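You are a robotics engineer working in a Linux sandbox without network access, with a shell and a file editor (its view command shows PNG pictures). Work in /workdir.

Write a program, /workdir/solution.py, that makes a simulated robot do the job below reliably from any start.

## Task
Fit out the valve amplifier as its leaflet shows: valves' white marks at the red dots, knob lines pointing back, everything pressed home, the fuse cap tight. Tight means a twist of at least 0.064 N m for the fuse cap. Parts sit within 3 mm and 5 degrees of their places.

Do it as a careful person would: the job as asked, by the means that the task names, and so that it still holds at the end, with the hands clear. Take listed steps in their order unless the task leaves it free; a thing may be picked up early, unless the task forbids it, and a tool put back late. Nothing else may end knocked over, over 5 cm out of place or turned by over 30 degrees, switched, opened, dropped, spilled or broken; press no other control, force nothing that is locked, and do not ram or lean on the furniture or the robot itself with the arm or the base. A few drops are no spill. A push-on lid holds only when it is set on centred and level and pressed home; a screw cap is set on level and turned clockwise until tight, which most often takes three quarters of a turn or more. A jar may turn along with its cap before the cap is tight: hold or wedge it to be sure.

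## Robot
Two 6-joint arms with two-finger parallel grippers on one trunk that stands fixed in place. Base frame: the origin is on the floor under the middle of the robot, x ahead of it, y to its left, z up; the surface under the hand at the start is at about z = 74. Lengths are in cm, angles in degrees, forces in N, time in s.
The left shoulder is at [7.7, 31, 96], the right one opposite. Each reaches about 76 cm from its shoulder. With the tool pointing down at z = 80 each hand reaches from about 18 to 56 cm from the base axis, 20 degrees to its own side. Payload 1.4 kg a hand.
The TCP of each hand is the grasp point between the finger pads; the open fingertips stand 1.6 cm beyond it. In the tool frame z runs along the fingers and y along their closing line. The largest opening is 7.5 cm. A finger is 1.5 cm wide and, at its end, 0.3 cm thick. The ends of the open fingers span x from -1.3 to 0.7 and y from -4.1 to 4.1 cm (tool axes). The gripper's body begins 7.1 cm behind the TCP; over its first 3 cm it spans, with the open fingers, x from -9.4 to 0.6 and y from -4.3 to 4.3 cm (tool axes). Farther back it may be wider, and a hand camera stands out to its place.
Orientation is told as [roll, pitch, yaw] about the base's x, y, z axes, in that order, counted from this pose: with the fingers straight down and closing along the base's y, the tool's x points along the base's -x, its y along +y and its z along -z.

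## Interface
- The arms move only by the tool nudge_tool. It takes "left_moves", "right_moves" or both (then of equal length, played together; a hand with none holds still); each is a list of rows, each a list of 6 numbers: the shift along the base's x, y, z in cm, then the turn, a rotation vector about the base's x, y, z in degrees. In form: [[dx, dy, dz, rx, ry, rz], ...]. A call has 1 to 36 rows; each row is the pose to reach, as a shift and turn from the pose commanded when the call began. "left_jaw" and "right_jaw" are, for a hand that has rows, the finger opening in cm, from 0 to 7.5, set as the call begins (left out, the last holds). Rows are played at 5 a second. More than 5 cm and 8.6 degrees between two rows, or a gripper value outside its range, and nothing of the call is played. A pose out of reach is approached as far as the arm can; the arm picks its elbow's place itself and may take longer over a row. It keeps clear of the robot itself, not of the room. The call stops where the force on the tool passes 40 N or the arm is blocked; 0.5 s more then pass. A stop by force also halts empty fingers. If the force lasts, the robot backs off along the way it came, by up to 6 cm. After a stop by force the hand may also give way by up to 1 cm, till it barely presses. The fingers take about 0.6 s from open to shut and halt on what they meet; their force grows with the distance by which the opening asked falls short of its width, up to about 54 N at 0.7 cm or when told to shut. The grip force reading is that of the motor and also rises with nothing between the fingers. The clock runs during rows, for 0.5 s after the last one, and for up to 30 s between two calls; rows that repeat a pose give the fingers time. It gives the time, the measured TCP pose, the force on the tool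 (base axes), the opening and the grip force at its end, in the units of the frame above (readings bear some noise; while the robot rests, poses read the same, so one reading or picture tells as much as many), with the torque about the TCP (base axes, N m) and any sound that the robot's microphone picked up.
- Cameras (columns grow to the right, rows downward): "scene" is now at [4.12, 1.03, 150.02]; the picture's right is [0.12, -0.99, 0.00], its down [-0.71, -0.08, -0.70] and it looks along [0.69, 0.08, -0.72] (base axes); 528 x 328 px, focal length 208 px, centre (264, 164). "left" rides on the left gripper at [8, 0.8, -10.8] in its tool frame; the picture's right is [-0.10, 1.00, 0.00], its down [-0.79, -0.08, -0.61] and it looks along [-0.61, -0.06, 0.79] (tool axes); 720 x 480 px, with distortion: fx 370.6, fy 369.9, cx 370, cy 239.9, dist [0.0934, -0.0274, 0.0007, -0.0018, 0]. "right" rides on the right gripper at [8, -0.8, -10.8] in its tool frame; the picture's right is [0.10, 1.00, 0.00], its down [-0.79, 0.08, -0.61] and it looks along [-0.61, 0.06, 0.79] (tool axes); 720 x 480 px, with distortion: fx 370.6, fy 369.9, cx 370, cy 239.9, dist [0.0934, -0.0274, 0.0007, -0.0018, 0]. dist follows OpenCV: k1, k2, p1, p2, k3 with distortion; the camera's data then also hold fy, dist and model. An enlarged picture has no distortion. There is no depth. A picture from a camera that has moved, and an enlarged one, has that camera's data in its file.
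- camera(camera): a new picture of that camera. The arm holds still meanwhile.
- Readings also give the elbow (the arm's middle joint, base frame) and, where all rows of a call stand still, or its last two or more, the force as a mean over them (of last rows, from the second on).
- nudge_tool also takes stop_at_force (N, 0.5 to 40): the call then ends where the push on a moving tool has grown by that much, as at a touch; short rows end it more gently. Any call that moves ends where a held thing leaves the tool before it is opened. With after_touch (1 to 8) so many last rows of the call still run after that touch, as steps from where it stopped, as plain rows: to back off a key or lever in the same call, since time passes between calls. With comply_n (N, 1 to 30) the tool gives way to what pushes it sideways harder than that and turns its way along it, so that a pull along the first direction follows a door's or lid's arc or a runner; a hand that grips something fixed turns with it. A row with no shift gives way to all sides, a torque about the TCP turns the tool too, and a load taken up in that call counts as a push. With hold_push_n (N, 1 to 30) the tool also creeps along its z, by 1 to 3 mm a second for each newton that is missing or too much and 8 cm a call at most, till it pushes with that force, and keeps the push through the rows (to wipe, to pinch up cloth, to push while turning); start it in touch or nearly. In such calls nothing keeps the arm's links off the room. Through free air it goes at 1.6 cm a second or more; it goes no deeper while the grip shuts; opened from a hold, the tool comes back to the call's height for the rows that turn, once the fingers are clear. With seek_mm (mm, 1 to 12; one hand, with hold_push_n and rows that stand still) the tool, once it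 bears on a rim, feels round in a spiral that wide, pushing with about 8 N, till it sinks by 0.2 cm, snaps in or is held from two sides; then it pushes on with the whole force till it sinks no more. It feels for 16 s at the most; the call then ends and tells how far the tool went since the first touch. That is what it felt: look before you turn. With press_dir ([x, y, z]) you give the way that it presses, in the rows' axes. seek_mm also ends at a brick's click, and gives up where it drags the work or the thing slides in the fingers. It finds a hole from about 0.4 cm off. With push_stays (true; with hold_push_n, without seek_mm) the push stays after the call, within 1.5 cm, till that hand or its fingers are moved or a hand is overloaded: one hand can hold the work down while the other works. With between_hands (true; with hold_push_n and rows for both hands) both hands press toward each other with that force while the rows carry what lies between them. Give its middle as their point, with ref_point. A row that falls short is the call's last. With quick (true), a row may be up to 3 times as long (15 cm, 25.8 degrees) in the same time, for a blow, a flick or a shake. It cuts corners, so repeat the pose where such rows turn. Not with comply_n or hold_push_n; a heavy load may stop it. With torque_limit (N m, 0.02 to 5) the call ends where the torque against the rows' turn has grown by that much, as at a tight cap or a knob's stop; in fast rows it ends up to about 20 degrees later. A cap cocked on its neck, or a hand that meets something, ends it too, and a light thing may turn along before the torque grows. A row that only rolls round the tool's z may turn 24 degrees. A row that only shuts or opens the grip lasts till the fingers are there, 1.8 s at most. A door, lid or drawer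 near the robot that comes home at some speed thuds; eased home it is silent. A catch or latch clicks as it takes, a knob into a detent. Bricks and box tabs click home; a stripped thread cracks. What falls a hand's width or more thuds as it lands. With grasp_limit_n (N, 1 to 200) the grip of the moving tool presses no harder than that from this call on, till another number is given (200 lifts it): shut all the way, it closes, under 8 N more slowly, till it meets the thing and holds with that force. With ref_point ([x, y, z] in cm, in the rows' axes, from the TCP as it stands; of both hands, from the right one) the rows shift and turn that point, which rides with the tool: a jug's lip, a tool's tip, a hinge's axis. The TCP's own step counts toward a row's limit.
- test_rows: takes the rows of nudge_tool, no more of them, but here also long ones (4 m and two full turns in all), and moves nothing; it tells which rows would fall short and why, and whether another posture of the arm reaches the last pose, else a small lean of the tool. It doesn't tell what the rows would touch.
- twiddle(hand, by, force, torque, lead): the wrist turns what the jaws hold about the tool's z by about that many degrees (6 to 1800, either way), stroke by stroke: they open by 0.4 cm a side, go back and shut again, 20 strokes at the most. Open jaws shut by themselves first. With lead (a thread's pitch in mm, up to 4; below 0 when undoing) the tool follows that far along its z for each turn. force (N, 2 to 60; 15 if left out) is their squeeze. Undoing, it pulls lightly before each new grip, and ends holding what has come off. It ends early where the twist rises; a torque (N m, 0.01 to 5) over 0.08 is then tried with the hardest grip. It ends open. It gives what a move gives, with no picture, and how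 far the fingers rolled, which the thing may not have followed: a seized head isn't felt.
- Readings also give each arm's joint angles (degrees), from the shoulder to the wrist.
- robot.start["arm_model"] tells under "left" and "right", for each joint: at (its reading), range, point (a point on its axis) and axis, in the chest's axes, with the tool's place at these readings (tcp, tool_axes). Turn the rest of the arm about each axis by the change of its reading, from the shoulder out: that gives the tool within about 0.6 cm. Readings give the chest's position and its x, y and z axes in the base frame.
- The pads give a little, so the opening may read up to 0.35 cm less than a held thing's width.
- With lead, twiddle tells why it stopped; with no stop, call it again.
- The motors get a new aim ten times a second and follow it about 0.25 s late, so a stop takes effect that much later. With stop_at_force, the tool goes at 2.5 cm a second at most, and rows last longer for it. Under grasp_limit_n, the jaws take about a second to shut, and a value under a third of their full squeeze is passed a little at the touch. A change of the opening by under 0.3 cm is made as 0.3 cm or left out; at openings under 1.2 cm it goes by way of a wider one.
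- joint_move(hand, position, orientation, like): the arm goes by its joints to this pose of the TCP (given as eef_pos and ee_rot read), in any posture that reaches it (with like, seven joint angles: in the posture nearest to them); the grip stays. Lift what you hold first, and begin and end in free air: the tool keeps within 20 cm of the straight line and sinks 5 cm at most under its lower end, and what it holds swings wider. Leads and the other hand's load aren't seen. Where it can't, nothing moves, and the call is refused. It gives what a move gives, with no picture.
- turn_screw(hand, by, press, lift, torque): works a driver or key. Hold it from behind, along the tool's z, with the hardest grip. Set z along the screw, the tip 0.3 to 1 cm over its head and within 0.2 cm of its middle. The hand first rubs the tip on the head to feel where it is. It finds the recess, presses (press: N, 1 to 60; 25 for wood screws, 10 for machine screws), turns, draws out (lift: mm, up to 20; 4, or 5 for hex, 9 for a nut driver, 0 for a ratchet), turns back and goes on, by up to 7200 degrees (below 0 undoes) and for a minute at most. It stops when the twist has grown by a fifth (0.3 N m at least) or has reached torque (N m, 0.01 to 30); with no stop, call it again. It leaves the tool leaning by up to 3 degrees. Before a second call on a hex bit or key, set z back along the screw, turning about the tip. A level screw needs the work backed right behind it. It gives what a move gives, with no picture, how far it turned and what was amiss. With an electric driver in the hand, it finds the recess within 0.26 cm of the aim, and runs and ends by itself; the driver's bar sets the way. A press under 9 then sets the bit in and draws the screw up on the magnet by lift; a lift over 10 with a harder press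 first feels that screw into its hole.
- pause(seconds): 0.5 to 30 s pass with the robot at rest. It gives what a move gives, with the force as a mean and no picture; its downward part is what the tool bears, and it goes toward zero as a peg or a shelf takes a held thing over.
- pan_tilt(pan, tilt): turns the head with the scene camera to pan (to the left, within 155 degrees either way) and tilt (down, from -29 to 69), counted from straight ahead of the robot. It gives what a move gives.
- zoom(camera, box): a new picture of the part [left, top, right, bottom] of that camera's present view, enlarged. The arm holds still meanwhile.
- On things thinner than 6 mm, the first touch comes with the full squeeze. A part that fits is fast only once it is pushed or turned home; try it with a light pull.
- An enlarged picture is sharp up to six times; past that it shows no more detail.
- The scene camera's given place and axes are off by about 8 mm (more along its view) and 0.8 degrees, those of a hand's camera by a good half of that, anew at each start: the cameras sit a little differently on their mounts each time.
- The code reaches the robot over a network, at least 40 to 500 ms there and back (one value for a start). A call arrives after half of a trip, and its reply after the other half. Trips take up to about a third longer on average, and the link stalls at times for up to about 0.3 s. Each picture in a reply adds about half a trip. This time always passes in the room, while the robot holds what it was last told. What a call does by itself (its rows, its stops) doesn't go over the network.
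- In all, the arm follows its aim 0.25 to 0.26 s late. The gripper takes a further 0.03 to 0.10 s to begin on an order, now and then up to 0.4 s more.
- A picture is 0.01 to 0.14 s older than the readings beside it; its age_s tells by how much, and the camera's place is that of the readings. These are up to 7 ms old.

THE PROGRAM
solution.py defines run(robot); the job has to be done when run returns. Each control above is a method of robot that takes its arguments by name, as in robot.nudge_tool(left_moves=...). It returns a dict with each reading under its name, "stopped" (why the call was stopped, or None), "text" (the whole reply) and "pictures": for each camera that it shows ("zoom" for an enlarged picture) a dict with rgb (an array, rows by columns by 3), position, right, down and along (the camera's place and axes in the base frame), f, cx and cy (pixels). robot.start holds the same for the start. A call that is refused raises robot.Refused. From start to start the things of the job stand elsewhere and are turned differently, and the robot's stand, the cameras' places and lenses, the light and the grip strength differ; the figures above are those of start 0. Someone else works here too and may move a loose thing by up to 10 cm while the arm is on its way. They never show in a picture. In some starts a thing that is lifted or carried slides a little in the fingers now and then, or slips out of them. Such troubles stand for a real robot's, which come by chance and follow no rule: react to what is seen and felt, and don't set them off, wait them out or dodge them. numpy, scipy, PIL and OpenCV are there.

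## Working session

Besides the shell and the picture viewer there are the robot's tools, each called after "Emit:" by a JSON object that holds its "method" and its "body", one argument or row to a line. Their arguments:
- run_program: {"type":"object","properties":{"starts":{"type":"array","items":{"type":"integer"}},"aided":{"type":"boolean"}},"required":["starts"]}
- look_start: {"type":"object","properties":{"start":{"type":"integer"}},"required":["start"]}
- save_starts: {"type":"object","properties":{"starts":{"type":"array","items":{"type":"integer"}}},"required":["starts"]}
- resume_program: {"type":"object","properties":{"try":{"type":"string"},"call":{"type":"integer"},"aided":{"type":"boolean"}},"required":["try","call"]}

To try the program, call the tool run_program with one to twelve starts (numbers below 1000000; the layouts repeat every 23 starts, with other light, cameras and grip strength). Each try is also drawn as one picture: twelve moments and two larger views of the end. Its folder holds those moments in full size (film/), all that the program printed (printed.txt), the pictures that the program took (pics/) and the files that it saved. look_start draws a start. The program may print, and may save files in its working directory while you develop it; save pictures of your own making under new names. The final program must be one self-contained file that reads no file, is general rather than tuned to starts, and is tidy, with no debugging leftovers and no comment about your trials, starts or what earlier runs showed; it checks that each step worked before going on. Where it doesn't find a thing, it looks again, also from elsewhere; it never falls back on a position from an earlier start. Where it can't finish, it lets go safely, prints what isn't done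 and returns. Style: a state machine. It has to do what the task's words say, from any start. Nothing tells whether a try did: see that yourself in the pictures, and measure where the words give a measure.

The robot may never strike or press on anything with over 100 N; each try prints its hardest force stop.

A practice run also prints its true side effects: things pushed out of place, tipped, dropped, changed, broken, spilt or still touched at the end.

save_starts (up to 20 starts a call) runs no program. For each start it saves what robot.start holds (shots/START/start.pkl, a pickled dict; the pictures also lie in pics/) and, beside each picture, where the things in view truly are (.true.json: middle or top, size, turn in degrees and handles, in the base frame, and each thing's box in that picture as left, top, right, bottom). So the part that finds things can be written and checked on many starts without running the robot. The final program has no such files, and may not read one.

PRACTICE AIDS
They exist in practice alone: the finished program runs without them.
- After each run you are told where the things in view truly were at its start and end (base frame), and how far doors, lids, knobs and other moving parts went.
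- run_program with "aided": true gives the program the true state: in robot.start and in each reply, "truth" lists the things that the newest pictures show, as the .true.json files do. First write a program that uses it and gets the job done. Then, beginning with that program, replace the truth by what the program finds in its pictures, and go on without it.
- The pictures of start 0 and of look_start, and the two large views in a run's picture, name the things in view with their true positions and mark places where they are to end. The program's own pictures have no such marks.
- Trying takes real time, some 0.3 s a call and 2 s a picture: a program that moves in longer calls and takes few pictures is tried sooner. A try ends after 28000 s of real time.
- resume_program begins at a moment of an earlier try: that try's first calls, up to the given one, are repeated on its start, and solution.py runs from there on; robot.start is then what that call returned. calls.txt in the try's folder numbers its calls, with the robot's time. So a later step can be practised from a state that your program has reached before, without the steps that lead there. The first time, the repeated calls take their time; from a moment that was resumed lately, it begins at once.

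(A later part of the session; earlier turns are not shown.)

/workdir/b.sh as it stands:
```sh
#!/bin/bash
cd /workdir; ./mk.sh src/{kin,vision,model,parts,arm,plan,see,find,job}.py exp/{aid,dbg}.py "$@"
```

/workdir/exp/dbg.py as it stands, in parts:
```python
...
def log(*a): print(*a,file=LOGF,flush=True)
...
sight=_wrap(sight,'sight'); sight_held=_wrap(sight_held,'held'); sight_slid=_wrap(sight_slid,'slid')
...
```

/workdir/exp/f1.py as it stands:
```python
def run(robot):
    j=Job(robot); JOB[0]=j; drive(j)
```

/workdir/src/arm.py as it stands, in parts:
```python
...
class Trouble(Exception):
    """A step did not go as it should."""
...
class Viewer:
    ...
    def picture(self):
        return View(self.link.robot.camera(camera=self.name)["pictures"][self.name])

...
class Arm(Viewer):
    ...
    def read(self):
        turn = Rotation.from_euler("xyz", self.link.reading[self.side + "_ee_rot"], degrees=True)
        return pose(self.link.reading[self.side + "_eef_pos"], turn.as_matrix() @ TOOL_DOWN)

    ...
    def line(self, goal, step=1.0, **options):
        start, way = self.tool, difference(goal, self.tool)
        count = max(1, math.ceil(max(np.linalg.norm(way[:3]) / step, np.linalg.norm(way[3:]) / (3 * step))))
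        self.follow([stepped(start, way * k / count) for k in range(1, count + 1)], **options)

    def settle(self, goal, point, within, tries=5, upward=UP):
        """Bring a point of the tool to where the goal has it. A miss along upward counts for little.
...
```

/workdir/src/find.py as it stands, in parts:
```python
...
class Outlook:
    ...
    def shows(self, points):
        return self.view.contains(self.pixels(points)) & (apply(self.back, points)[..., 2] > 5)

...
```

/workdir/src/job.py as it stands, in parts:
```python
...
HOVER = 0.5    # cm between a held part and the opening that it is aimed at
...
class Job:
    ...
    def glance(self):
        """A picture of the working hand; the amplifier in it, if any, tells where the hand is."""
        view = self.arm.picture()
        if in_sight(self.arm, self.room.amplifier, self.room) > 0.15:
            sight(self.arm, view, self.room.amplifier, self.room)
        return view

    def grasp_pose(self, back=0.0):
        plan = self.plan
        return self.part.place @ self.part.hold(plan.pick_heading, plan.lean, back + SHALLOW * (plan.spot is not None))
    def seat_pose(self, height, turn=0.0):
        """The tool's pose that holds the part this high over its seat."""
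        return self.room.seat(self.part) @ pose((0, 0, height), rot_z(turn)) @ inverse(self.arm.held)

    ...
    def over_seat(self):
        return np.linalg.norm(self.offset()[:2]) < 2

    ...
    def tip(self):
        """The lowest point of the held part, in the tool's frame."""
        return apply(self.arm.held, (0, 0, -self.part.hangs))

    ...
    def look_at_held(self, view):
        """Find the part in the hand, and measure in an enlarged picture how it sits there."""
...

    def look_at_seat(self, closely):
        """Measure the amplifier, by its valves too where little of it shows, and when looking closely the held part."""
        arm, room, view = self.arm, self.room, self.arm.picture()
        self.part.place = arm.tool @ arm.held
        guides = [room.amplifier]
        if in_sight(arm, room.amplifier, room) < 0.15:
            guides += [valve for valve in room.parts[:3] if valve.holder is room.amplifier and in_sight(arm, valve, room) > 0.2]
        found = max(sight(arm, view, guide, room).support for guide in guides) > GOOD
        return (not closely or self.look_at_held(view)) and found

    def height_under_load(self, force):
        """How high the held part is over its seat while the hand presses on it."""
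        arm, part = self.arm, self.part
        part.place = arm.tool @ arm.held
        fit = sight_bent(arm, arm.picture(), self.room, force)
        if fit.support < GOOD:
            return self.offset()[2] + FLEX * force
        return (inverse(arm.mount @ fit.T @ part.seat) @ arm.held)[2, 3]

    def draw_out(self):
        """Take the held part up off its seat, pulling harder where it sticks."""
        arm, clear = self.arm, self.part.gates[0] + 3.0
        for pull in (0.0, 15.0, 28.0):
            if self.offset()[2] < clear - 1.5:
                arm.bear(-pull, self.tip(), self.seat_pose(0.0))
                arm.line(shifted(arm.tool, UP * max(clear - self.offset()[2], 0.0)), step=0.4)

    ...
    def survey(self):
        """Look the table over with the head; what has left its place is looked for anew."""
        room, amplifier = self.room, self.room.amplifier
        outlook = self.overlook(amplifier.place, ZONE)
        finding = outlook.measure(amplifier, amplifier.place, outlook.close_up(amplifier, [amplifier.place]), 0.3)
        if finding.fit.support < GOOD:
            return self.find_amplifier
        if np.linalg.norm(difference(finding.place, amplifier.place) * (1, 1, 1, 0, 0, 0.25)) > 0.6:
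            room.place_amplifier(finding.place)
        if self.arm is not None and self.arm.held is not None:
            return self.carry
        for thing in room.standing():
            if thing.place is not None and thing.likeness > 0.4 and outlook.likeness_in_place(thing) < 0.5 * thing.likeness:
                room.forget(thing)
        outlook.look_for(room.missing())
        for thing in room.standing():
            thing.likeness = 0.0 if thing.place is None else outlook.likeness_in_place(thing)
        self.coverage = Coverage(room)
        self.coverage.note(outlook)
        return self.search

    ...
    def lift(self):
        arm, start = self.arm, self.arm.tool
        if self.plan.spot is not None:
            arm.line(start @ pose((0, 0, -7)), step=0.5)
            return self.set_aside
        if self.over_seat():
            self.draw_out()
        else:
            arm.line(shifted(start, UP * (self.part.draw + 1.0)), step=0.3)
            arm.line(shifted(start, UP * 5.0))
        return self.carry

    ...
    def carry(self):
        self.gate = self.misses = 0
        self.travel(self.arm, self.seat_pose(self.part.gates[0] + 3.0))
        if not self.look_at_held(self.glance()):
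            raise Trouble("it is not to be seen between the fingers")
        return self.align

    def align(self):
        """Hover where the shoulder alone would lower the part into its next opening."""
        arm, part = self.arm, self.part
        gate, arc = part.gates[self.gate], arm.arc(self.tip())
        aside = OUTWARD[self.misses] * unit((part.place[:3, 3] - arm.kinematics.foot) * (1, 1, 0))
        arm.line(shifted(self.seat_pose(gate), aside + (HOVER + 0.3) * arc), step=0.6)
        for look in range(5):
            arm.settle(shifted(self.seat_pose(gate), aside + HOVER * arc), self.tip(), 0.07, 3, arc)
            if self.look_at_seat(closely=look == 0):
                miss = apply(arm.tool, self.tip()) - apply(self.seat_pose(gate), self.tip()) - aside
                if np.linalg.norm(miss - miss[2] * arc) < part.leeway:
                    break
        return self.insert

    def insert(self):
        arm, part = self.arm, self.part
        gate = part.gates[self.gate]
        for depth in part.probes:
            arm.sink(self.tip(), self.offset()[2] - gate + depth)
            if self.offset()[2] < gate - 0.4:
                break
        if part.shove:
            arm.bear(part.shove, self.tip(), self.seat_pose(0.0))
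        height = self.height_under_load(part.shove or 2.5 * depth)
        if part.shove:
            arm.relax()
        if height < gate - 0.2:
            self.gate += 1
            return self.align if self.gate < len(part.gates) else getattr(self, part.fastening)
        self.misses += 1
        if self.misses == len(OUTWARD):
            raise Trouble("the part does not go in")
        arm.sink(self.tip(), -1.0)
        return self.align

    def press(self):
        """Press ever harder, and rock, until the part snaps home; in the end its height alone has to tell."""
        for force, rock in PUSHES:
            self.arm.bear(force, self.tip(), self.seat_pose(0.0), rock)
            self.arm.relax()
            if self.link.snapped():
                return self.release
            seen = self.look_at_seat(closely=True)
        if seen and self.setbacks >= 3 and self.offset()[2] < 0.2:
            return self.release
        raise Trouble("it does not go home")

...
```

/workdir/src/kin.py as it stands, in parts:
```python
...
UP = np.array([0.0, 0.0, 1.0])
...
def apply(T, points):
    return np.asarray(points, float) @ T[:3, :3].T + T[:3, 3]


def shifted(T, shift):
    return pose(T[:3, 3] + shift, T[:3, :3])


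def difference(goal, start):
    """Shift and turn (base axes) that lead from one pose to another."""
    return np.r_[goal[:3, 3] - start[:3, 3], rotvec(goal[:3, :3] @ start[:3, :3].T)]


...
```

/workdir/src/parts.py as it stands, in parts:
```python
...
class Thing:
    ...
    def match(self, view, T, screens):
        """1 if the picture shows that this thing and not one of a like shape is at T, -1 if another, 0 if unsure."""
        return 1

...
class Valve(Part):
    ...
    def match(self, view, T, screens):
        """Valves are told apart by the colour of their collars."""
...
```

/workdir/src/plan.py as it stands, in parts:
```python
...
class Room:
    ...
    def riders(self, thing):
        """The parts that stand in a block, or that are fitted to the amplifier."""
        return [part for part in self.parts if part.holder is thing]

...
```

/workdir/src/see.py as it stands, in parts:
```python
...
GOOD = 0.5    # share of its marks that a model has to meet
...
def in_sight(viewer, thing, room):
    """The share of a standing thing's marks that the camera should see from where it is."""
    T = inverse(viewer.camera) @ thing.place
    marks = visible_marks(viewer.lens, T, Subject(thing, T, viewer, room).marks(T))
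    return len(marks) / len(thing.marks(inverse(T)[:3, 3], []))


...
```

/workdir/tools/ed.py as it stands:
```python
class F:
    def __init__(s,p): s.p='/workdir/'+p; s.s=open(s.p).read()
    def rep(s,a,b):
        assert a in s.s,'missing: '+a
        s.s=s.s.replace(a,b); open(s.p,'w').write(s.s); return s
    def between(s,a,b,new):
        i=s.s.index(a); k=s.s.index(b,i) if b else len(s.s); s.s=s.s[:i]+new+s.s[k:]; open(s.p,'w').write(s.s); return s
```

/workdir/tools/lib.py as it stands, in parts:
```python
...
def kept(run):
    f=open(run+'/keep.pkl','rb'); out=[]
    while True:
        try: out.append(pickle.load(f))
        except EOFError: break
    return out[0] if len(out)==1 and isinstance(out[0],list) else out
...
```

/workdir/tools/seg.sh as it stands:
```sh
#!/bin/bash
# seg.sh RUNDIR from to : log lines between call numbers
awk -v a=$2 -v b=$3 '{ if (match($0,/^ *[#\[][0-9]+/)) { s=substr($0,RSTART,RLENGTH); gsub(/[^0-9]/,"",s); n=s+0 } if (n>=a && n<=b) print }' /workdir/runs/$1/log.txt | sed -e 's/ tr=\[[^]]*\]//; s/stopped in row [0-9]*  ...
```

View /workdir/runs/048_start107/film.png

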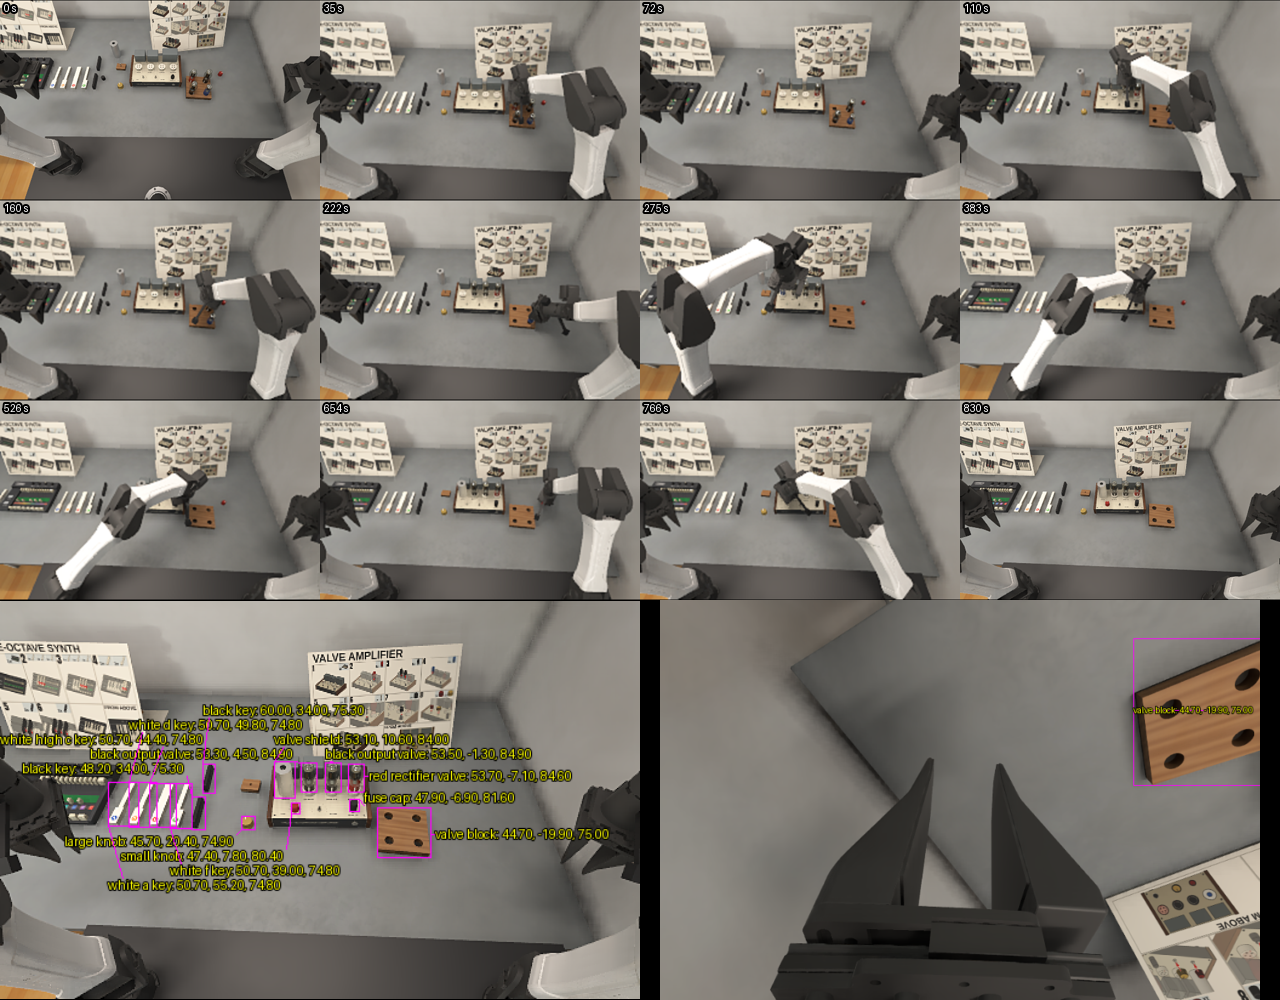

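```bash
cd /workdir && cat > /tmp/s.py <<'EOF'
import re,glob,collections,numpy as np
S=collections.defaultdict(list)
for d in sorted(glob.glob('runs/04[145]*')+glob.glob('runs/038*')):
    st=None
    for l in open(d+'/log.txt'):
        m=re.match(r'\[(\d+)\] (\w+) (.*?) t=',l)
        if m: st,part=m[2],m[3]; continue
        m=re.match(r' *#(\d+) sight amplifier (\S+)/(\d+)',l)
        if m: S[st].append((float(m[2]),int(m[3]),d[5:],m[1],part))
for k,v in S.items():
    v.sort(); print(k,len(v),'mincount',min(x[1] for x in v),v[:4])
EOF
python3 /tmp/s.py; grep -c "carry" runs/045_start10[01]/log.txt; grep -A3 "\] carry" runs/045_start100/log.txt | grep -c "sight amp"; W=220 tools/seg.sh 048_start107 549 553
```

```text
inspect 70 mincount 45 [(0.55, 178, '041_start80', '178', 'driver'), (0.59, 71, '038_start90', '186', 'driver'), (0.59, 167, '038_start80', '479', 'output L'), (0.61, 180, '044_start80', '202', 'driver')]
approach 75 mincount 49 [(0.31, 119, '045_start104', '325', 'fuse cap'), (0.35, 94, '045_start104', '537', 'large knob'), (0.37, 90, '045_start107', '537', 'large knob'), (0.43, 129, '044_start105', '326', 'fuse cap')]
carry 119 mincount 10 [(0.57, 28, '041_start100', '136', 'output L'), (0.65, 34, '038_start79', '183', 'output L'), (0.65, 43, '041_start80', '193', 'driver'), (0.69, 54, '041_start105', '165', 'output L')]
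align 333 mincount 11 [(0.45, 49, '045_start101', '196', 'driver'), (0.47, 22, '045_start100', '256', 'shield'), (0.47, 51, '045_start101', '192', 'driver'), (0.49, 52, '045_start101', '187', 'driver')]
press 42 mincount 22 [(0.62, 45, '045_start98', '270', 'shield'), (0.65, 40, '045_start107', '272', 'shield'), (0.68, 40, '045_start107', '278', 'shield'), (0.68, 108, '041_start105', '189', 'output L')]
check 87 mincount 54 [(0.72, 54, '045_start104', '475', 'fuse cap'), (0.77, 92, '044_start106', '121', 'output R'), (0.77, 101, '038_start71', '537', 'large knob'), (0.77, 140, '045_start104', '316', 'fuse')]
choose 34 mincount 252 [(0.8, 266, '045_start104', '207', 'driver'), (0.83, 266, '045_start107', '222', 'driver'), (0.84, 261, '045_start98', '222', 'driver'), (0.84, 266, '038_start72', '190', 'driver')]
reach 81 mincount 38 [(0.17, 77, '045_start104', '539', 'large knob'), (0.29, 79, '045_start104', '328', 'fuse cap'), (0.3, 231, '045_start104', '170', 'driver'), (0.31, 79, '045_start104', '332', 'fuse cap')]
regrip 151 mincount 121 [(0.75, 182, '045_start108', '477', 'fuse cap'), (0.78, 180, '038_start71', '422', 'fuse cap'), (0.79, 173, '045_start101', '443', 'fuse cap'), (0.79, 184, '038_start71', '381', 'fuse cap')]
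search 35 mincount 104 [(0.83, 127, '038_start80', '41', 'None'), (0.84, 126, '041_start80', '41', 'None'), (0.84, 131, '044_start80', '43', 'None'), (0.91, 188, '044_start80', '47', 'None')]
set_aside 2 mincount 229 [(0.48, 229, '041_start97', '239', 'driver'), (0.55, 233, '041_start98', '238', 'driver')]
runs/045_start100/log.txt:9
runs/045_start101/log.txt:9
7
 #549 nudge1 p=[47.87 8.34 81.27] Fz=-0 Mz=0.01 o=3.47/0.1 T(48.0, 8.2, 80.4)/-6/0 
[549] grasp small knob 
 #550 nudge8 p=[47.92 8.29 81.28] Fz=0 Mz=0.0 o=1.96/47.1 T(48.0, 8.2, 80.4)/-6/0 
[550] lift small knob 
 #551 nudge2 off=[-0.12 -0.04 -0. -0.09 0.39 -2.06] Fz=3 Mz=-0.3 o=1.99/47.5 T(48.0, 8.2, 80.4)/-6/0 
 #552 nudge11 off=[-0.08 0.09 4.87 0.67 -0.13 -1.07] Fz=0 Mz=0.03 o=1.99/48.8 T(48.1, 8.4, 85.2)/-5/4 heard: pop
[552] carry small knob 
 #553 nudge2 off=[-0.05 0.05 4.8 0.27 -0.2 -0.17] Fz=-0 Mz=-0.02 o=1.99/48.0 T(48.1, 8.4, 85.2)/-4/3 
```

```bash
cd /workdir && cat > /tmp/s.py <<'EOF'
import re,glob,collections,numpy as np,pickle
exec(open('tools/lib.py').read())
for d in sorted(glob.glob('runs/04[45]*')):
    out=[]
    for k in kept(d):
        if k['kind']=='measure' and k['name']=='amplifier' and k['doubt']==0.3:
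            out.append(np.linalg.norm(difference(k['place'],k['guess'])*(1,1,1,0,0,.25)))
    print(d,np.round(out,2))
EOF
python3 /tmp/s.py
```

```text
runs/044_start105 [0.01 0.02 0.04 0.07 0.08 0.09 0.09 0.09 0.09 0.09 0.09]
runs/044_start106 [0.12 0.09 0.09 0.09 0.09 0.09 0.09 0.11 0.11]
runs/044_start80 [0.02 0.02 0.01 0.02 0.03 0.05 0.04 0.04 0.04]
runs/044_start97 [0.03 0.02 0.02 0.03 0.06 0.05 0.04 0.06 0.05]
runs/045_start100 [0.15 0.13 0.13 0.13 0.14 0.14 0.14 0.15 0.15]
runs/045_start101 [0.01 0.01 0.01 0.02 0.05 0.05 0.04 0.05 0.05]
runs/045_start104 [0.05 0.05 0.05 0.04 0.06 0.06 0.05 0.06 0.06]
runs/045_start107 [0.02 0.02 0.02 0.02 0.04 0.05 0.05 0.02 0.02]
runs/045_start108 [0.04 0.02 0.03 0.03 0.05 0.06 0.06 0.04 0.04]
runs/045_start98 [0.01 0.01 0.01 0.02 0.06 0.06 0.04 0.05 0.05 0.05]
```

```bash
cd /workdir && cat > /tmp/e.py <<'EOF'
exec(open('/workdir/tools/ed.py').read())
j=F('src/job.py')
j.between('    def look_at_seat(self, closely):','    def height_under_load','''    def look_at_seat(self, view):
        """Measure the amplifier, by its big valves too where little of it shows."""
        arm, room = self.arm, self.room
        self.part.place, guides = arm.tool @ arm.held, [room.amplifier]
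        if in_sight(arm, room.amplifier, room) < 0.15:
            guides += [valve for valve in room.riders(room.amplifier)[:3] if in_sight(arm, valve, room) > 0.2]
        return max(sight(arm, view, guide, room).support for guide in guides) > GOOD

    def doubt(self, reason):
        """A setback at first; if the same doubt outlasts looking anew, the work goes on."""
        if self.setbacks < 2:
            raise Trouble(reason)

''')
j.rep('''        if not self.look_at_held(self.glance()):
            raise Trouble("it is not to be seen between the fingers")
        return self.align''','''        view = self.arm.picture()
        found = self.look_at_seat(view)
        if not self.look_at_held(view):
            raise Trouble("it is not to be seen between the fingers")
        if not found:
            self.doubt("its seat is not where it was")
        return self.align''')
j.between('''        for look in range(5):
            arm.settle(shifted(self.seat_pose(gate)''','''    def insert(self)''','''        found = []
        while len(found) < 5:
            arm.settle(shifted(self.seat_pose(gate), aside + HOVER * arc), self.tip(), 0.07, 3, arc)
            view = arm.picture()
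            found.append(self.look_at_seat(view))
            if (len(found) > 1 or self.look_at_held(view)) and found[-1]:
                miss = apply(arm.tool, self.tip()) - apply(self.seat_pose(gate), self.tip()) - aside
                if np.linalg.norm(miss - miss[2] * arc) < part.leeway:
                    break
        if not any(found):
            self.doubt("its seat is not where it was")
        return self.insert

''')
j.rep('''            seen = self.look_at_seat(closely=True)
''','''            view = self.arm.picture()
            seen = self.look_at_seat(view) & self.look_at_held(view)
''')
j.rep('''(1, 1, 1, 0, 0, 0.25)) > 0.6:''','''(1, 1, 1, 0, 0, 0.25)) > 0.3:''')
j.rep('''        if self.over_seat():
            self.draw_out()
        else:
            arm.line(shifted(start, UP * (self.part.draw + 1.0)), step=0.3)
            arm.line(shifted(start, UP * 5.0))
        return self.carry''','''        if self.over_seat():
            self.draw_out()
            return self.survey
        arm.line(shifted(start, UP * (self.part.draw + 1.0)), step=0.3)
        arm.line(shifted(start, UP * 5.0))
        return self.carry''')
EOF
python3 /tmp/e.py; ./b.sh exp/f1.py
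```

```text
(no output)
```

Emit:
{"method": "run_program", "body": {
  "starts": [109,111,112,114,102,110,113,100],
  "aided": true
}}

```text
start 109: the program ran to its end; ended at 1069 s after 579 calls; force stops 0; side effects: none; picture: runs/049_start109/film.png
truly, at the start (base frame, cm): small driver valve middle [49.1, -23.1, 79.0], turned -50.0 degrees; black output valve middle [49.8, -16.0, 79.9], turned -65.0 degrees; black output valve middle [56.3, -23.7, 79.9], turned -135.0 degrees; red rectifier valve middle [56.9, -16.6, 79.6], turned -115.0 degrees; valve shield middle [68.9, 21.1, 78.8], turned -89.0 degrees; fuse cap middle [41.2, 16.2, 75.1], turned -72.0 degrees; large knob middle [35.1, 12.5, 74.9], turned -14.0 degrees; small knob middle [35.6, -19.5, 74.9], turned -159.0 degrees; white d key middle [50.7, 49.8, 74.8], turned -92.0 degrees; white high c key middle [50.7, 44.4, 74.8], turned -91.0 degrees; black key middle [48.2, 34.0, 75.3], turned -89.0 degrees; white f key middle [50.7, 39.0, 74.8], turned -91.0 degrees; white a key middle [50.7, 55.2, 74.8], turned -92.0 degrees; fuse block middle [53.4, 25.0, 74.8], turned -81.0 degrees; black key middle [60.0, 34.0, 75.3], turned -88.0 degrees
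truly, at the end (base frame, cm): black output valve middle [53.8, -1.1, 84.9], turned -90.0 degrees; black output valve middle [53.8, 4.7, 84.9], turned -90.0 degrees; red rectifier valve middle [53.8, -6.9, 84.6], turned -90.0 degrees; valve shield middle [53.8, 10.8, 84.0], turned -94.0 degrees; fuse cap middle [48.0, -6.5, 81.6], turned -122.0 degrees; large knob middle [48.0, 2.0, 80.4], turned -88.0 degrees; small knob middle [48.0, 8.2, 80.4], turned -90.0 degrees; black key middle [48.2, 34.0, 75.3], turned -89.0 degrees; white f key middle [50.7, 39.0, 74.8], turned -91.0 degrees; white high c key middle [50.7, 44.4, 74.8], turned -91.0 degrees; white d key middle [50.7, 49.8, 74.8], turned -92.0 degrees; white a key middle [50.7, 55.2, 74.8], turned -92.0 degrees; fuse block middle [53.3, 25.0, 74.8], turned -81.0 degrees; valve block middle [52.9, -19.8, 75.0], turned -95.0 degrees; black key middle [60.0, 34.0, 75.3], turned -88.0 degrees
rectifier: its stripe is not to be seen
All parts are fitted.

start 111: the program ran to its end; ended at 962 s after 801 calls; force stops 0; side effects: none; picture: runs/049_start111/film.png
truly, at the start (base frame, cm): small driver valve middle [44.1, -23.2, 79.0], turned -65.0 degrees; black output valve middle [46.6, -16.4, 79.9], turned -80.0 degrees; black output valve middle [50.9, -25.7, 79.9], turned -150.0 degrees; red rectifier valve middle [53.4, -18.9, 79.6], turned -130.0 degrees; valve shield middle [67.4, 17.4, 78.8], turned -87.0 degrees; fuse cap middle [52.3, 29.1, 75.1], turned -105.0 degrees; large knob middle [36.3, 13.3, 74.9], turned -73.0 degrees; small knob middle [36.0, -32.7, 74.9], turned -95.0 degrees; valve amplifier middle [54.0, 2.0, 79.7], turned -90.0 degrees; black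 key middle [48.2, 34.0, 75.3], turned -89.0 degrees; white f key middle [50.7, 39.0, 74.8], turned -91.0 degrees; valve block middle [48.7, -21.1, 75.0], turned -110.0 degrees; black key middle [60.0, 34.0, 75.3], turned -88.0 degrees; white high c key middle [50.7, 44.4, 74.8], turned -91.0 degrees
truly, at the end (base frame, cm): glass fuse middle [58.0, 24.9, 76.0], turned -109.0 degrees; small driver valve middle [53.6, 10.9, 84.0], turned -90.0 degrees; black output valve middle [53.7, -1.0, 84.9], turned -90.0 degrees; black output valve middle [53.7, 4.8, 84.9], turned -90.0 degrees; red rectifier valve middle [53.8, -6.9, 84.6], turned -90.0 degrees; valve shield middle [75.1, 19.1, 76.1], turned -74.0 degrees; fuse cap middle [52.3, 29.1, 75.1], turned -105.0 degrees; large knob middle [36.3, 13.3, 74.9], turned -73.0 degrees; small knob middle [36.0, -32.7, 74.9], turned -95.0 degrees; black key middle [48.2, 34.0, 75.3], turned -89.0 degrees; white f key middle [50.7, 39.0, 74.8], turned -91.0 degrees; white high c key middle [50.7, 44.4, 74.8], turned -91.0 degrees; white d key middle [50.7, 49.8, 74.8], turned -92.0 degrees; white a key middle [50.7, 55.2, 74.8], turned -92.0 degrees; valve block middle [48.7, -21.0, 75.0], turned -111.0 degrees; black key middle [60.0, 34.0, 75.3], turned -88.0 degrees
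shield: its seat is not where it was
shield: its seat is not where it was
shield: it does not go home
shield: it is not where it was
shield: it is not to be found
shield: it is not to be found
shield: it is not to be found
Not fitted: shield, fuse, fuse cap, small knob, large knob

start 112: the program ran to its end; ended at 796 s after 579 calls; force stops 0; side effects: none; picture: runs/049_start112/film.png
truly, at the start (base frame, cm): small driver valve middle [39.4, -25.1, 79.0], turned -42.0 degrees; black output valve middle [39.0, -17.9, 79.9], turned -57.0 degrees; black output valve middle [46.6, -24.8, 79.9], turned -127.0 degrees; red rectifier valve middle [46.2, -17.6, 79.6], turned -107.0 degrees; valve shield middle [65.5, 25.3, 78.8], turned -76.0 degrees; fuse cap middle [41.9, 20.7, 75.1], turned -76.0 degrees; large knob middle [47.1, 21.0, 74.9], turned -78.0 degrees; small knob middle [41.6, -32.8, 74.9], turned -85.0 degrees; black key middle [48.2, 34.0, 75.3], turned -89.0 degrees; white high c key middle [50.7, 44.4, 74.8], turned -91.0 degrees; white d key middle [50.7, 49.8, 74.8], turned -92.0 degrees; white f key middle [50.7, 39.0, 74.8], turned -91.0 degrees; white a key middle [50.7, 55.2, 74.8], turned -92.0 degrees; valve block middle [42.8, -21.3, 75.0], turned -87.0 degrees; black key middle [60.0, 34.0, 75.3], turned -88.0 degrees; fuse block middle [56.5, 25.9, 74.8], turned -58.0 degrees
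truly, at the end (base frame, cm): black output valve middle [53.8, -1.1, 84.9], turned -90.0 degrees; black output valve middle [53.8, 4.7, 84.9], turned -90.0 degrees; red rectifier valve middle [53.8, -6.9, 84.6], turned -90.0 degrees; valve shield middle [53.8, 10.8, 84.0], turned -82.0 degrees; fuse cap middle [48.0, -6.5, 81.6], turned -94.0 degrees; large knob middle [48.0, 2.0, 80.4], turned -92.0 degrees; small knob middle [48.0, 8.2, 80.4], turned -90.0 degrees; black key middle [48.2, 34.0, 75.3], turned -89.0 degrees; white f key middle [50.7, 39.0, 74.8], turned -91.0 degrees; white high c key middle [50.7, 44.4, 74.8], turned -91.0 degrees; white d key middle [50.7, 49.8, 74.8], turned -92.0 degrees; valve block middle [42.7, -21.3, 75.0], turned -87.0 degrees; white a key middle [50.7, 55.2, 74.8], turned -92.0 degrees; fuse block middle [56.4, 26.0, 74.8], turned -58.0 degrees; black key middle [60.0, 34.0, 75.3], turned -88.0 degrees
All parts are fitted.

start 114: the program ran to its end; ended at 843 s after 601 calls; force stops 0; side effects: none; picture: runs/049_start114/film.png
truly, at the start (base frame, cm): glass fuse middle [43.0, 23.1, 76.0], turned -112.0 degrees; small driver valve middle [43.6, -23.1, 79.0], turned -50.0 degrees; black output valve middle [44.3, -15.9, 79.9], turned -65.0 degrees; black output valve middle [50.8, -23.8, 79.9], turned -135.0 degrees; red rectifier valve middle [51.4, -16.6, 79.6], turned -115.0 degrees; valve shield middle [66.4, 23.4, 78.8], turned -63.0 degrees; fuse cap middle [53.0, 17.9, 75.1], turned -94.0 degrees; large knob middle [36.0, 14.1, 74.9], turned -70.0 degrees; small knob middle [61.6, -29.0, 74.9], turned -155.0 degrees; black key middle [48.2, 34.0, 75.3], turned -89.0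 degrees; white high c key middle [50.7, 44.4, 74.8], turned -91.0 degrees; white d key middle [50.7, 49.8, 74.8], turned -92.0 degrees; white f key middle [50.7, 39.0, 74.8], turned -91.0 degrees; white a key middle [50.7, 55.2, 74.8], turned -92.0 degrees; fuse block middle [43.0, 23.1, 74.8], turned -112.0 degrees; black key middle [60.0, 34.0, 75.3], turned -88.0 degrees
truly, at the end (base frame, cm): black output valve middle [53.8, -1.1, 84.9], turned -90.0 degrees; black output valve middle [53.8, 4.7, 84.9], turned -90.0 degrees; red rectifier valve middle [53.8, -6.9, 84.6], turned -90.0 degrees; valve shield middle [53.8, 10.8, 84.0], turned -71.0 degrees; fuse cap middle [48.0, -6.5, 81.6], turned -44.0 degrees; large knob middle [48.0, 2.0, 80.4], turned -88.0 degrees; small knob middle [48.0, 8.2, 80.4], turned -89.0 degrees; black key middle [48.2, 34.0, 75.3], turned -89.0 degrees; white f key middle [50.7, 39.0, 74.8], turned -91.0 degrees; white high c key middle [50.7, 44.4, 74.8], turned -91.0 degrees; white d key middle [50.7, 49.8, 74.8], turned -92.0 degrees; fuse block middle [42.9, 23.0, 74.8], turned -112.0 degrees; white a key middle [50.7, 55.2, 74.8], turned -92.0 degrees; valve block middle [47.4, -19.8, 75.0], turned -95.0 degrees; black key middle [60.0, 34.0, 75.3], turned -88.0 degrees
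All parts are fitted.

start 102: the program ran to its end; ended at 955 s after 600 calls; force stops 0; side effects: none; picture: runs/049_start102/film.png
truly, at the start (base frame, cm): glass fuse middle [28.0, 55.9, 76.0], turned -26.0 degrees; small driver valve middle [61.1, 22.0, 79.0], turned -11.0 degrees; black output valve middle [57.0, 28.0, 79.9], turned -26.0 degrees; black output valve middle [67.0, 26.0, 79.9], turned -96.0 degrees; red rectifier valve middle [63.0, 32.0, 79.6], turned -76.0 degrees; valve shield middle [34.0, 60.6, 78.8], turned -31.0 degrees; large knob middle [18.7, 34.0, 74.9], turned -5.0 degrees; small knob middle [46.2, 9.8, 74.9], turned -61.0 degrees; valve amplifier middle [36.8, 39.6, 79.7], turned -45.0 degrees; fuse block middle [28.0, 55.9, 74.8], turned -26.0 degrees
truly, at the end (base frame, cm): black output valve middle [38.8, 37.3, 84.9], turned -45.0 degrees; black output valve middle [34.7, 41.3, 84.9], turned -45.0 degrees; red rectifier valve middle [42.9, 33.1, 84.6], turned -45.0 degrees; valve shield middle [30.4, 45.7, 84.0], turned -43.0 degrees; fuse cap middle [38.5, 29.3, 81.6], turned -38.0 degrees; large knob middle [32.5, 35.4, 80.4], turned -42.0 degrees; small knob middle [28.1, 39.7, 80.4], turned -44.0 degrees; white f key middle [8.3, 63.4, 74.8], turned -46.0 degrees; white high c key middle [4.5, 67.2, 74.8], turned -46.0 degrees; black key middle [18.4, 66.5, 75.3], turned -43.0 degrees; fuse block middle [27.9, 55.9, 74.8], turned -26.0 degrees; white d key middle [0.7, 71.1, 74.8], turned -47.0 degrees; white a key middle [-3.2, 74.9, 74.8], turned -47.0 degrees; valve amplifier middle [36.8, 39.6, 79.7], turned -45.0 degrees
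All parts are fitted.

start 110: the program ran to its end; ended at 849 s after 561 calls; force stops 0; side effects: none; picture: runs/049_start110/film.png
truly, at the start (base frame, cm): small driver valve middle [57.6, 20.0, 79.0], turned -29.0 degrees; black output valve middle [55.7, 27.0, 79.9], turned -44.0 degrees; black output valve middle [64.5, 22.0, 79.9], turned -114.0 degrees; red rectifier valve middle [62.6, 28.9, 79.6], turned -94.0 degrees; valve shield middle [38.0, 63.4, 78.8], turned -20.0 degrees; fuse cap middle [27.3, 52.6, 75.1], turned -44.0 degrees; large knob middle [19.8, 38.2, 74.9], turned 6.0 degrees; small knob middle [46.0, 13.2, 74.9], turned -64.0 degrees; valve amplifier middle [36.8, 39.6, 79.7], turned -45.0 degrees; fuse block middle [19.3, 57.1, 74.8], turned -77.0 degrees; white high c key middle [4.5, 67.2, 74.8], turned -46.0 degrees; valve block middle [60.1, 24.5, 75.0], turned -74.0 degrees; amplifier leaflet middle [64.9, 51.9, 87.3], turned -53.0 degrees
truly, at the end (base frame, cm): black output valve middle [38.8, 37.3, 84.9], turned -45.0 degrees; black output valve middle [34.7, 41.4, 84.9], turned -45.0 degrees; red rectifier valve middle [42.9, 33.2, 84.6], turned -45.0 degrees; valve shield middle [30.4, 45.7, 84.0], turned -17.0 degrees; fuse cap middle [38.5, 29.3, 81.6], turned 11.0 degrees; large knob middle [32.5, 35.4, 80.4], turned -43.0 degrees; small knob middle [28.1, 39.7, 80.4], turned -45.0 degrees; white f key middle [8.3, 63.4, 74.8], turned -46.0 degrees; fuse block middle [19.4, 57.1, 74.8], turned -76.0 degrees; white high c key middle [4.5, 67.2, 74.8], turned -46.0 degrees; black key middle [18.4, 66.5, 75.3], turned -43.0 degrees; white d key middle [0.6, 71.1, 74.8], turned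 -47.0 degrees; white a key middle [-3.2, 74.9, 74.8], turned -47.0 degrees; valve amplifier middle [36.8, 39.6, 79.7], turned -45.0 degrees
large knob: the left arm stopped in row 6 (left hand): the held thing left the tool; the commanded pose is now the measured one
All parts are fitted.

start 113: the program ran to its end; ended at 868 s after 627 calls; force stops 0; side effects: none; picture: runs/049_start113/film.png
truly, at the start (base frame, cm): small driver valve middle [27.2, -62.9, 79.0], turned -74.0 degrees; black output valve middle [30.7, -56.6, 79.9], turned -89.0 degrees; black output valve middle [33.5, -66.4, 79.9], turned -159.0 degrees; red rectifier valve middle [37.0, -60.1, 79.6], turned -139.0 degrees; valve shield middle [61.2, -37.2, 78.8], turned -132.0 degrees; fuse cap middle [37.2, -15.3, 75.1], turned -165.0 degrees; large knob middle [43.6, -14.6, 74.9], turned -117.0 degrees; small knob middle [12.1, -47.3, 74.9], turned -131.0 degrees; valve block middle [32.1, -61.5, 75.0], turned -119.0 degrees; valve amplifier middle [39.6, -36.8, 79.7], turned -135.0 degrees; amplifier leaflet middle [54.0, -68.9, 87.3], turned -137.0 degrees
truly, at the end (base frame, cm): black output valve middle [37.3, -38.8, 84.9], turned -135.0 degrees; black output valve middle [41.4, -34.7, 84.9], turned -135.0 degrees; red rectifier valve middle [33.1, -42.9, 84.6], turned -135.0 degrees; valve shield middle [45.7, -30.4, 84.0], turned 168.0 degrees; fuse cap middle [29.3, -38.5, 81.6], turned 110.0 degrees; large knob middle [35.4, -32.5, 80.4], turned -135.0 degrees; small knob middle [39.7, -28.1, 80.4], turned -135.0 degrees; valve block middle [32.0, -61.4, 75.0], turned -119.0 degrees; valve amplifier middle [39.6, -36.8, 79.7], turned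 -135.0 degrees
shield: its seat is not where it was
shield: its seat is not where it was
All parts are fitted.

start 100: the program ran to its end; ended at 831 s after 513 calls; force stops 0; side effects: none; picture: runs/049_start100/film.png
truly, at the start (base frame, cm): glass fuse middle [57.7, 24.7, 76.0], turned -91.0 degrees; small driver valve middle [39.4, -22.9, 79.0], turned -64.0 degrees; black output valve middle [41.8, -16.1, 79.9], turned -79.0 degrees; black output valve middle [46.2, -25.3, 79.9], turned -149.0 degrees; red rectifier valve middle [48.6, -18.5, 79.6], turned -129.0 degrees; valve shield middle [63.6, 20.5, 78.8], turned -89.0 degrees; fuse cap middle [40.5, 25.4, 75.1], turned -64.0 degrees; large knob middle [41.4, 18.9, 74.9], turned -8.0 degrees; small knob middle [58.8, -29.7, 74.9], turned -92.0 degrees; valve amplifier middle [54.0, 2.0, 79.7], turned -90.0 degrees; black key middle [48.2, 34.0, 75.3], turned -89.0 degrees; fuse block middle [57.7, 24.7, 74.8], turned -91.0 degrees; valve block middle [44.0, -20.7, 75.0], turned -109.0 degrees; white f key middle [50.7, 39.0, 74.8], turned -91.0 degrees
truly, at the end (base frame, cm): black output valve middle [53.8, -1.1, 84.9], turned -90.0 degrees; black output valve middle [53.8, 4.7, 84.9], turned -90.0 degrees; red rectifier valve middle [53.8, -6.9, 84.6], turned -90.0 degrees; valve shield middle [53.8, 10.8, 84.0], turned -83.0 degrees; fuse cap middle [48.0, -6.5, 81.6], turned -69.0 degrees; large knob middle [48.0, 2.0, 80.4], turned -92.0 degrees; small knob middle [48.0, 8.2, 80.4], turned -90.0 degrees; black key middle [48.2, 34.0, 75.3], turned -89.0 degrees; white f key middle [50.7, 39.0, 74.8], turned -91.0 degrees; white high c key middle [50.7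, 44.4, 74.8], turned -91.0 degrees; white d key middle [50.7, 49.8, 74.8], turned -92.0 degrees; valve block middle [43.9, -20.6, 75.0], turned -109.0 degrees; white a key middle [50.7, 55.2, 74.8], turned -92.0 degrees; black key middle [60.0, 34.0, 75.3], turned -88.0 degrees; fuse block middle [57.5, 24.7, 74.8], turned -91.0 degrees
All parts are fitted.
```

```bash
cd /workdir && python3 tools/sum.py 049; grep -n "^\[.* shield" runs/049_start111/log.txt | cut -c1-90 | awk '{printf "%s %s; ", $1,$2}' | sed 's/[0-9]*:\[/[/g'
```

```text
049_start100 looks 0  | rectifier insp1 | shield pr1 | cap 12 0.01 -0.01 0.41 0.4
049_start102 looks 4  | rectifier pr1 insp1 | output L pr1 | shield pr1 | small knob pr1 | large knob aside1 | cap 10 0.04 0.06 0.52 0.44
     #307 slid shield 0.94 [0.78, -0.09, 0.04, -0.64, -5.91, -0.03]
049_start109 looks 0  | rectifier insp9 | shield pr1 | cap 9 0.02 0.02 0.28 0.3
     #23 TROUBLE inspect rectifier Trouble('its stripe is not to be seen')
     #325 slid shield 0.96 [0.72, -0.23, 0.65, -1.78, -5.37, 0.01]
049_start110 looks 0  | rectifier insp1 | output L ins1 pr1 insp3 | shield pr1 | small knob pr1 | large knob pr1 aside1 | cap 8 0.04 0.02 0.44 0.41
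     #151 held output L 0.72 [-0.46, 0.07, 0.26, 0.31, 2.99, 1.22]
     #268 slid shield 0.92 [0.81, 0.0, 0.0, 0.07, -6.49, 0.0]
     #484 lift stopped in row 6 (left hand): the held thing left the tool; the commanded pose is now the 
     #483 TROUBLE lift large knob Stopped('the left arm stopped in row 6 (left hand): the held thing left the tool; the 
     TROUBLE lift stopped in row 6 (left hand): the held thing left the tool; the commanded pose is now the 
049_start111 looks 0  | rectifier ins3 pr1 insp1 | output R pr1 | output L ins1 | shield ins2 pr6 looks30 aside1 | cap 0 
     #326 TROUBLE align shield Trouble('its seat is not where it was')
     #362 TROUBLE align shield Trouble('its seat is not where it was')
     #433 held shield 0.95 [-0.46, 0.17, 0.08, 1.34, 3.61, -0.02]
     #445 held shield 0.27 [0.0, 0.0, 0.0, 0.0, 0.0, 0.0]
     #451 held shield 0.38 [0.0, 0.0, 0.0, 0.0, 0.0, 0.0]
     #415 TROUBLE press shield Trouble('it does not go home')
     #458 held shield 0.10 [0.0, 0.0, 0.0, 0.0, 0.0, 0.0]
     #475 TROUBLE approach shield Trouble('it is not where it was')
     #584 TROUBLE choose shield Trouble('it is not to be found')
     #691 TROUBLE choose shield Trouble('it is not to be found')
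     #798 TROUBLE choose shield Trouble('it is not to be found')
049_start112 looks 0  | rectifier pr1 | driver insp2 | cap 11 0.03 0.07 0.32 0.4
049_start113 looks 7  | rectifier pr1 | driver insp1 | small knob aside1 | cap 16 0.01 0.02 0.41 0.32
     #249 TROUBLE carry shield Trouble('its seat is not where it was')
     #259 TROUBLE carry shield Trouble('its seat is not where it was')
049_start114 looks 0  | output R pr1 | driver insp2 | shield pr5 | cap 10 0.0 0.15 0.4 0.33
     #299 slid shield 0.90 [-0.68, 0.21, -0.16, 1.58, 5.04, 0.01]
     #312 held shield 0.93 [-0.59, 0.1, 0.1, 0.76, 4.59, -0.01]
     #323 slid shield 0.96 [0.83, -0.17, 0.74, -1.05, -5.24, 0.0]
[298] choose; [300] approach; [302] reach; [309] grasp; [310] lift; [312] carry; [315] align; [324] insert; [326] align; [334] recover; [338] survey; [343] carry; [346] align; [360] insert; [362] align; [371] recover; [375] survey; [380] carry; [383] align; [402] insert; [404] align; [412] insert; [415] press; [451] recover; [455] set_aside; [468] survey; [473] search; [473] choose; [475] approach; [477] recover; [479] survey; [489] search; [498] search; [507] search; [516] search; [526] search; [526] search; [536] search; [536] search; [546] search; [546] search; [556] search; [566] search; [575] search; [584] search; [584] choose; [584] recover; [586] survey; [596] search; [605] search; [614] search; [623] search; [633] search; [633] search; [643] search; [643] search; [653] search; [663] search; [663] search; [673] search; [682] search; [691] search; [691] choose; [691] recover; [693] survey; [703] search; [712] search; [721] search; [730] search; [740] search; [740] search; [750] search; [750] search; [760] search; [760] search; [770] search; [780] search; [789] search; [798] search; [798] choose; [798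] recover; [800] finish; 
```

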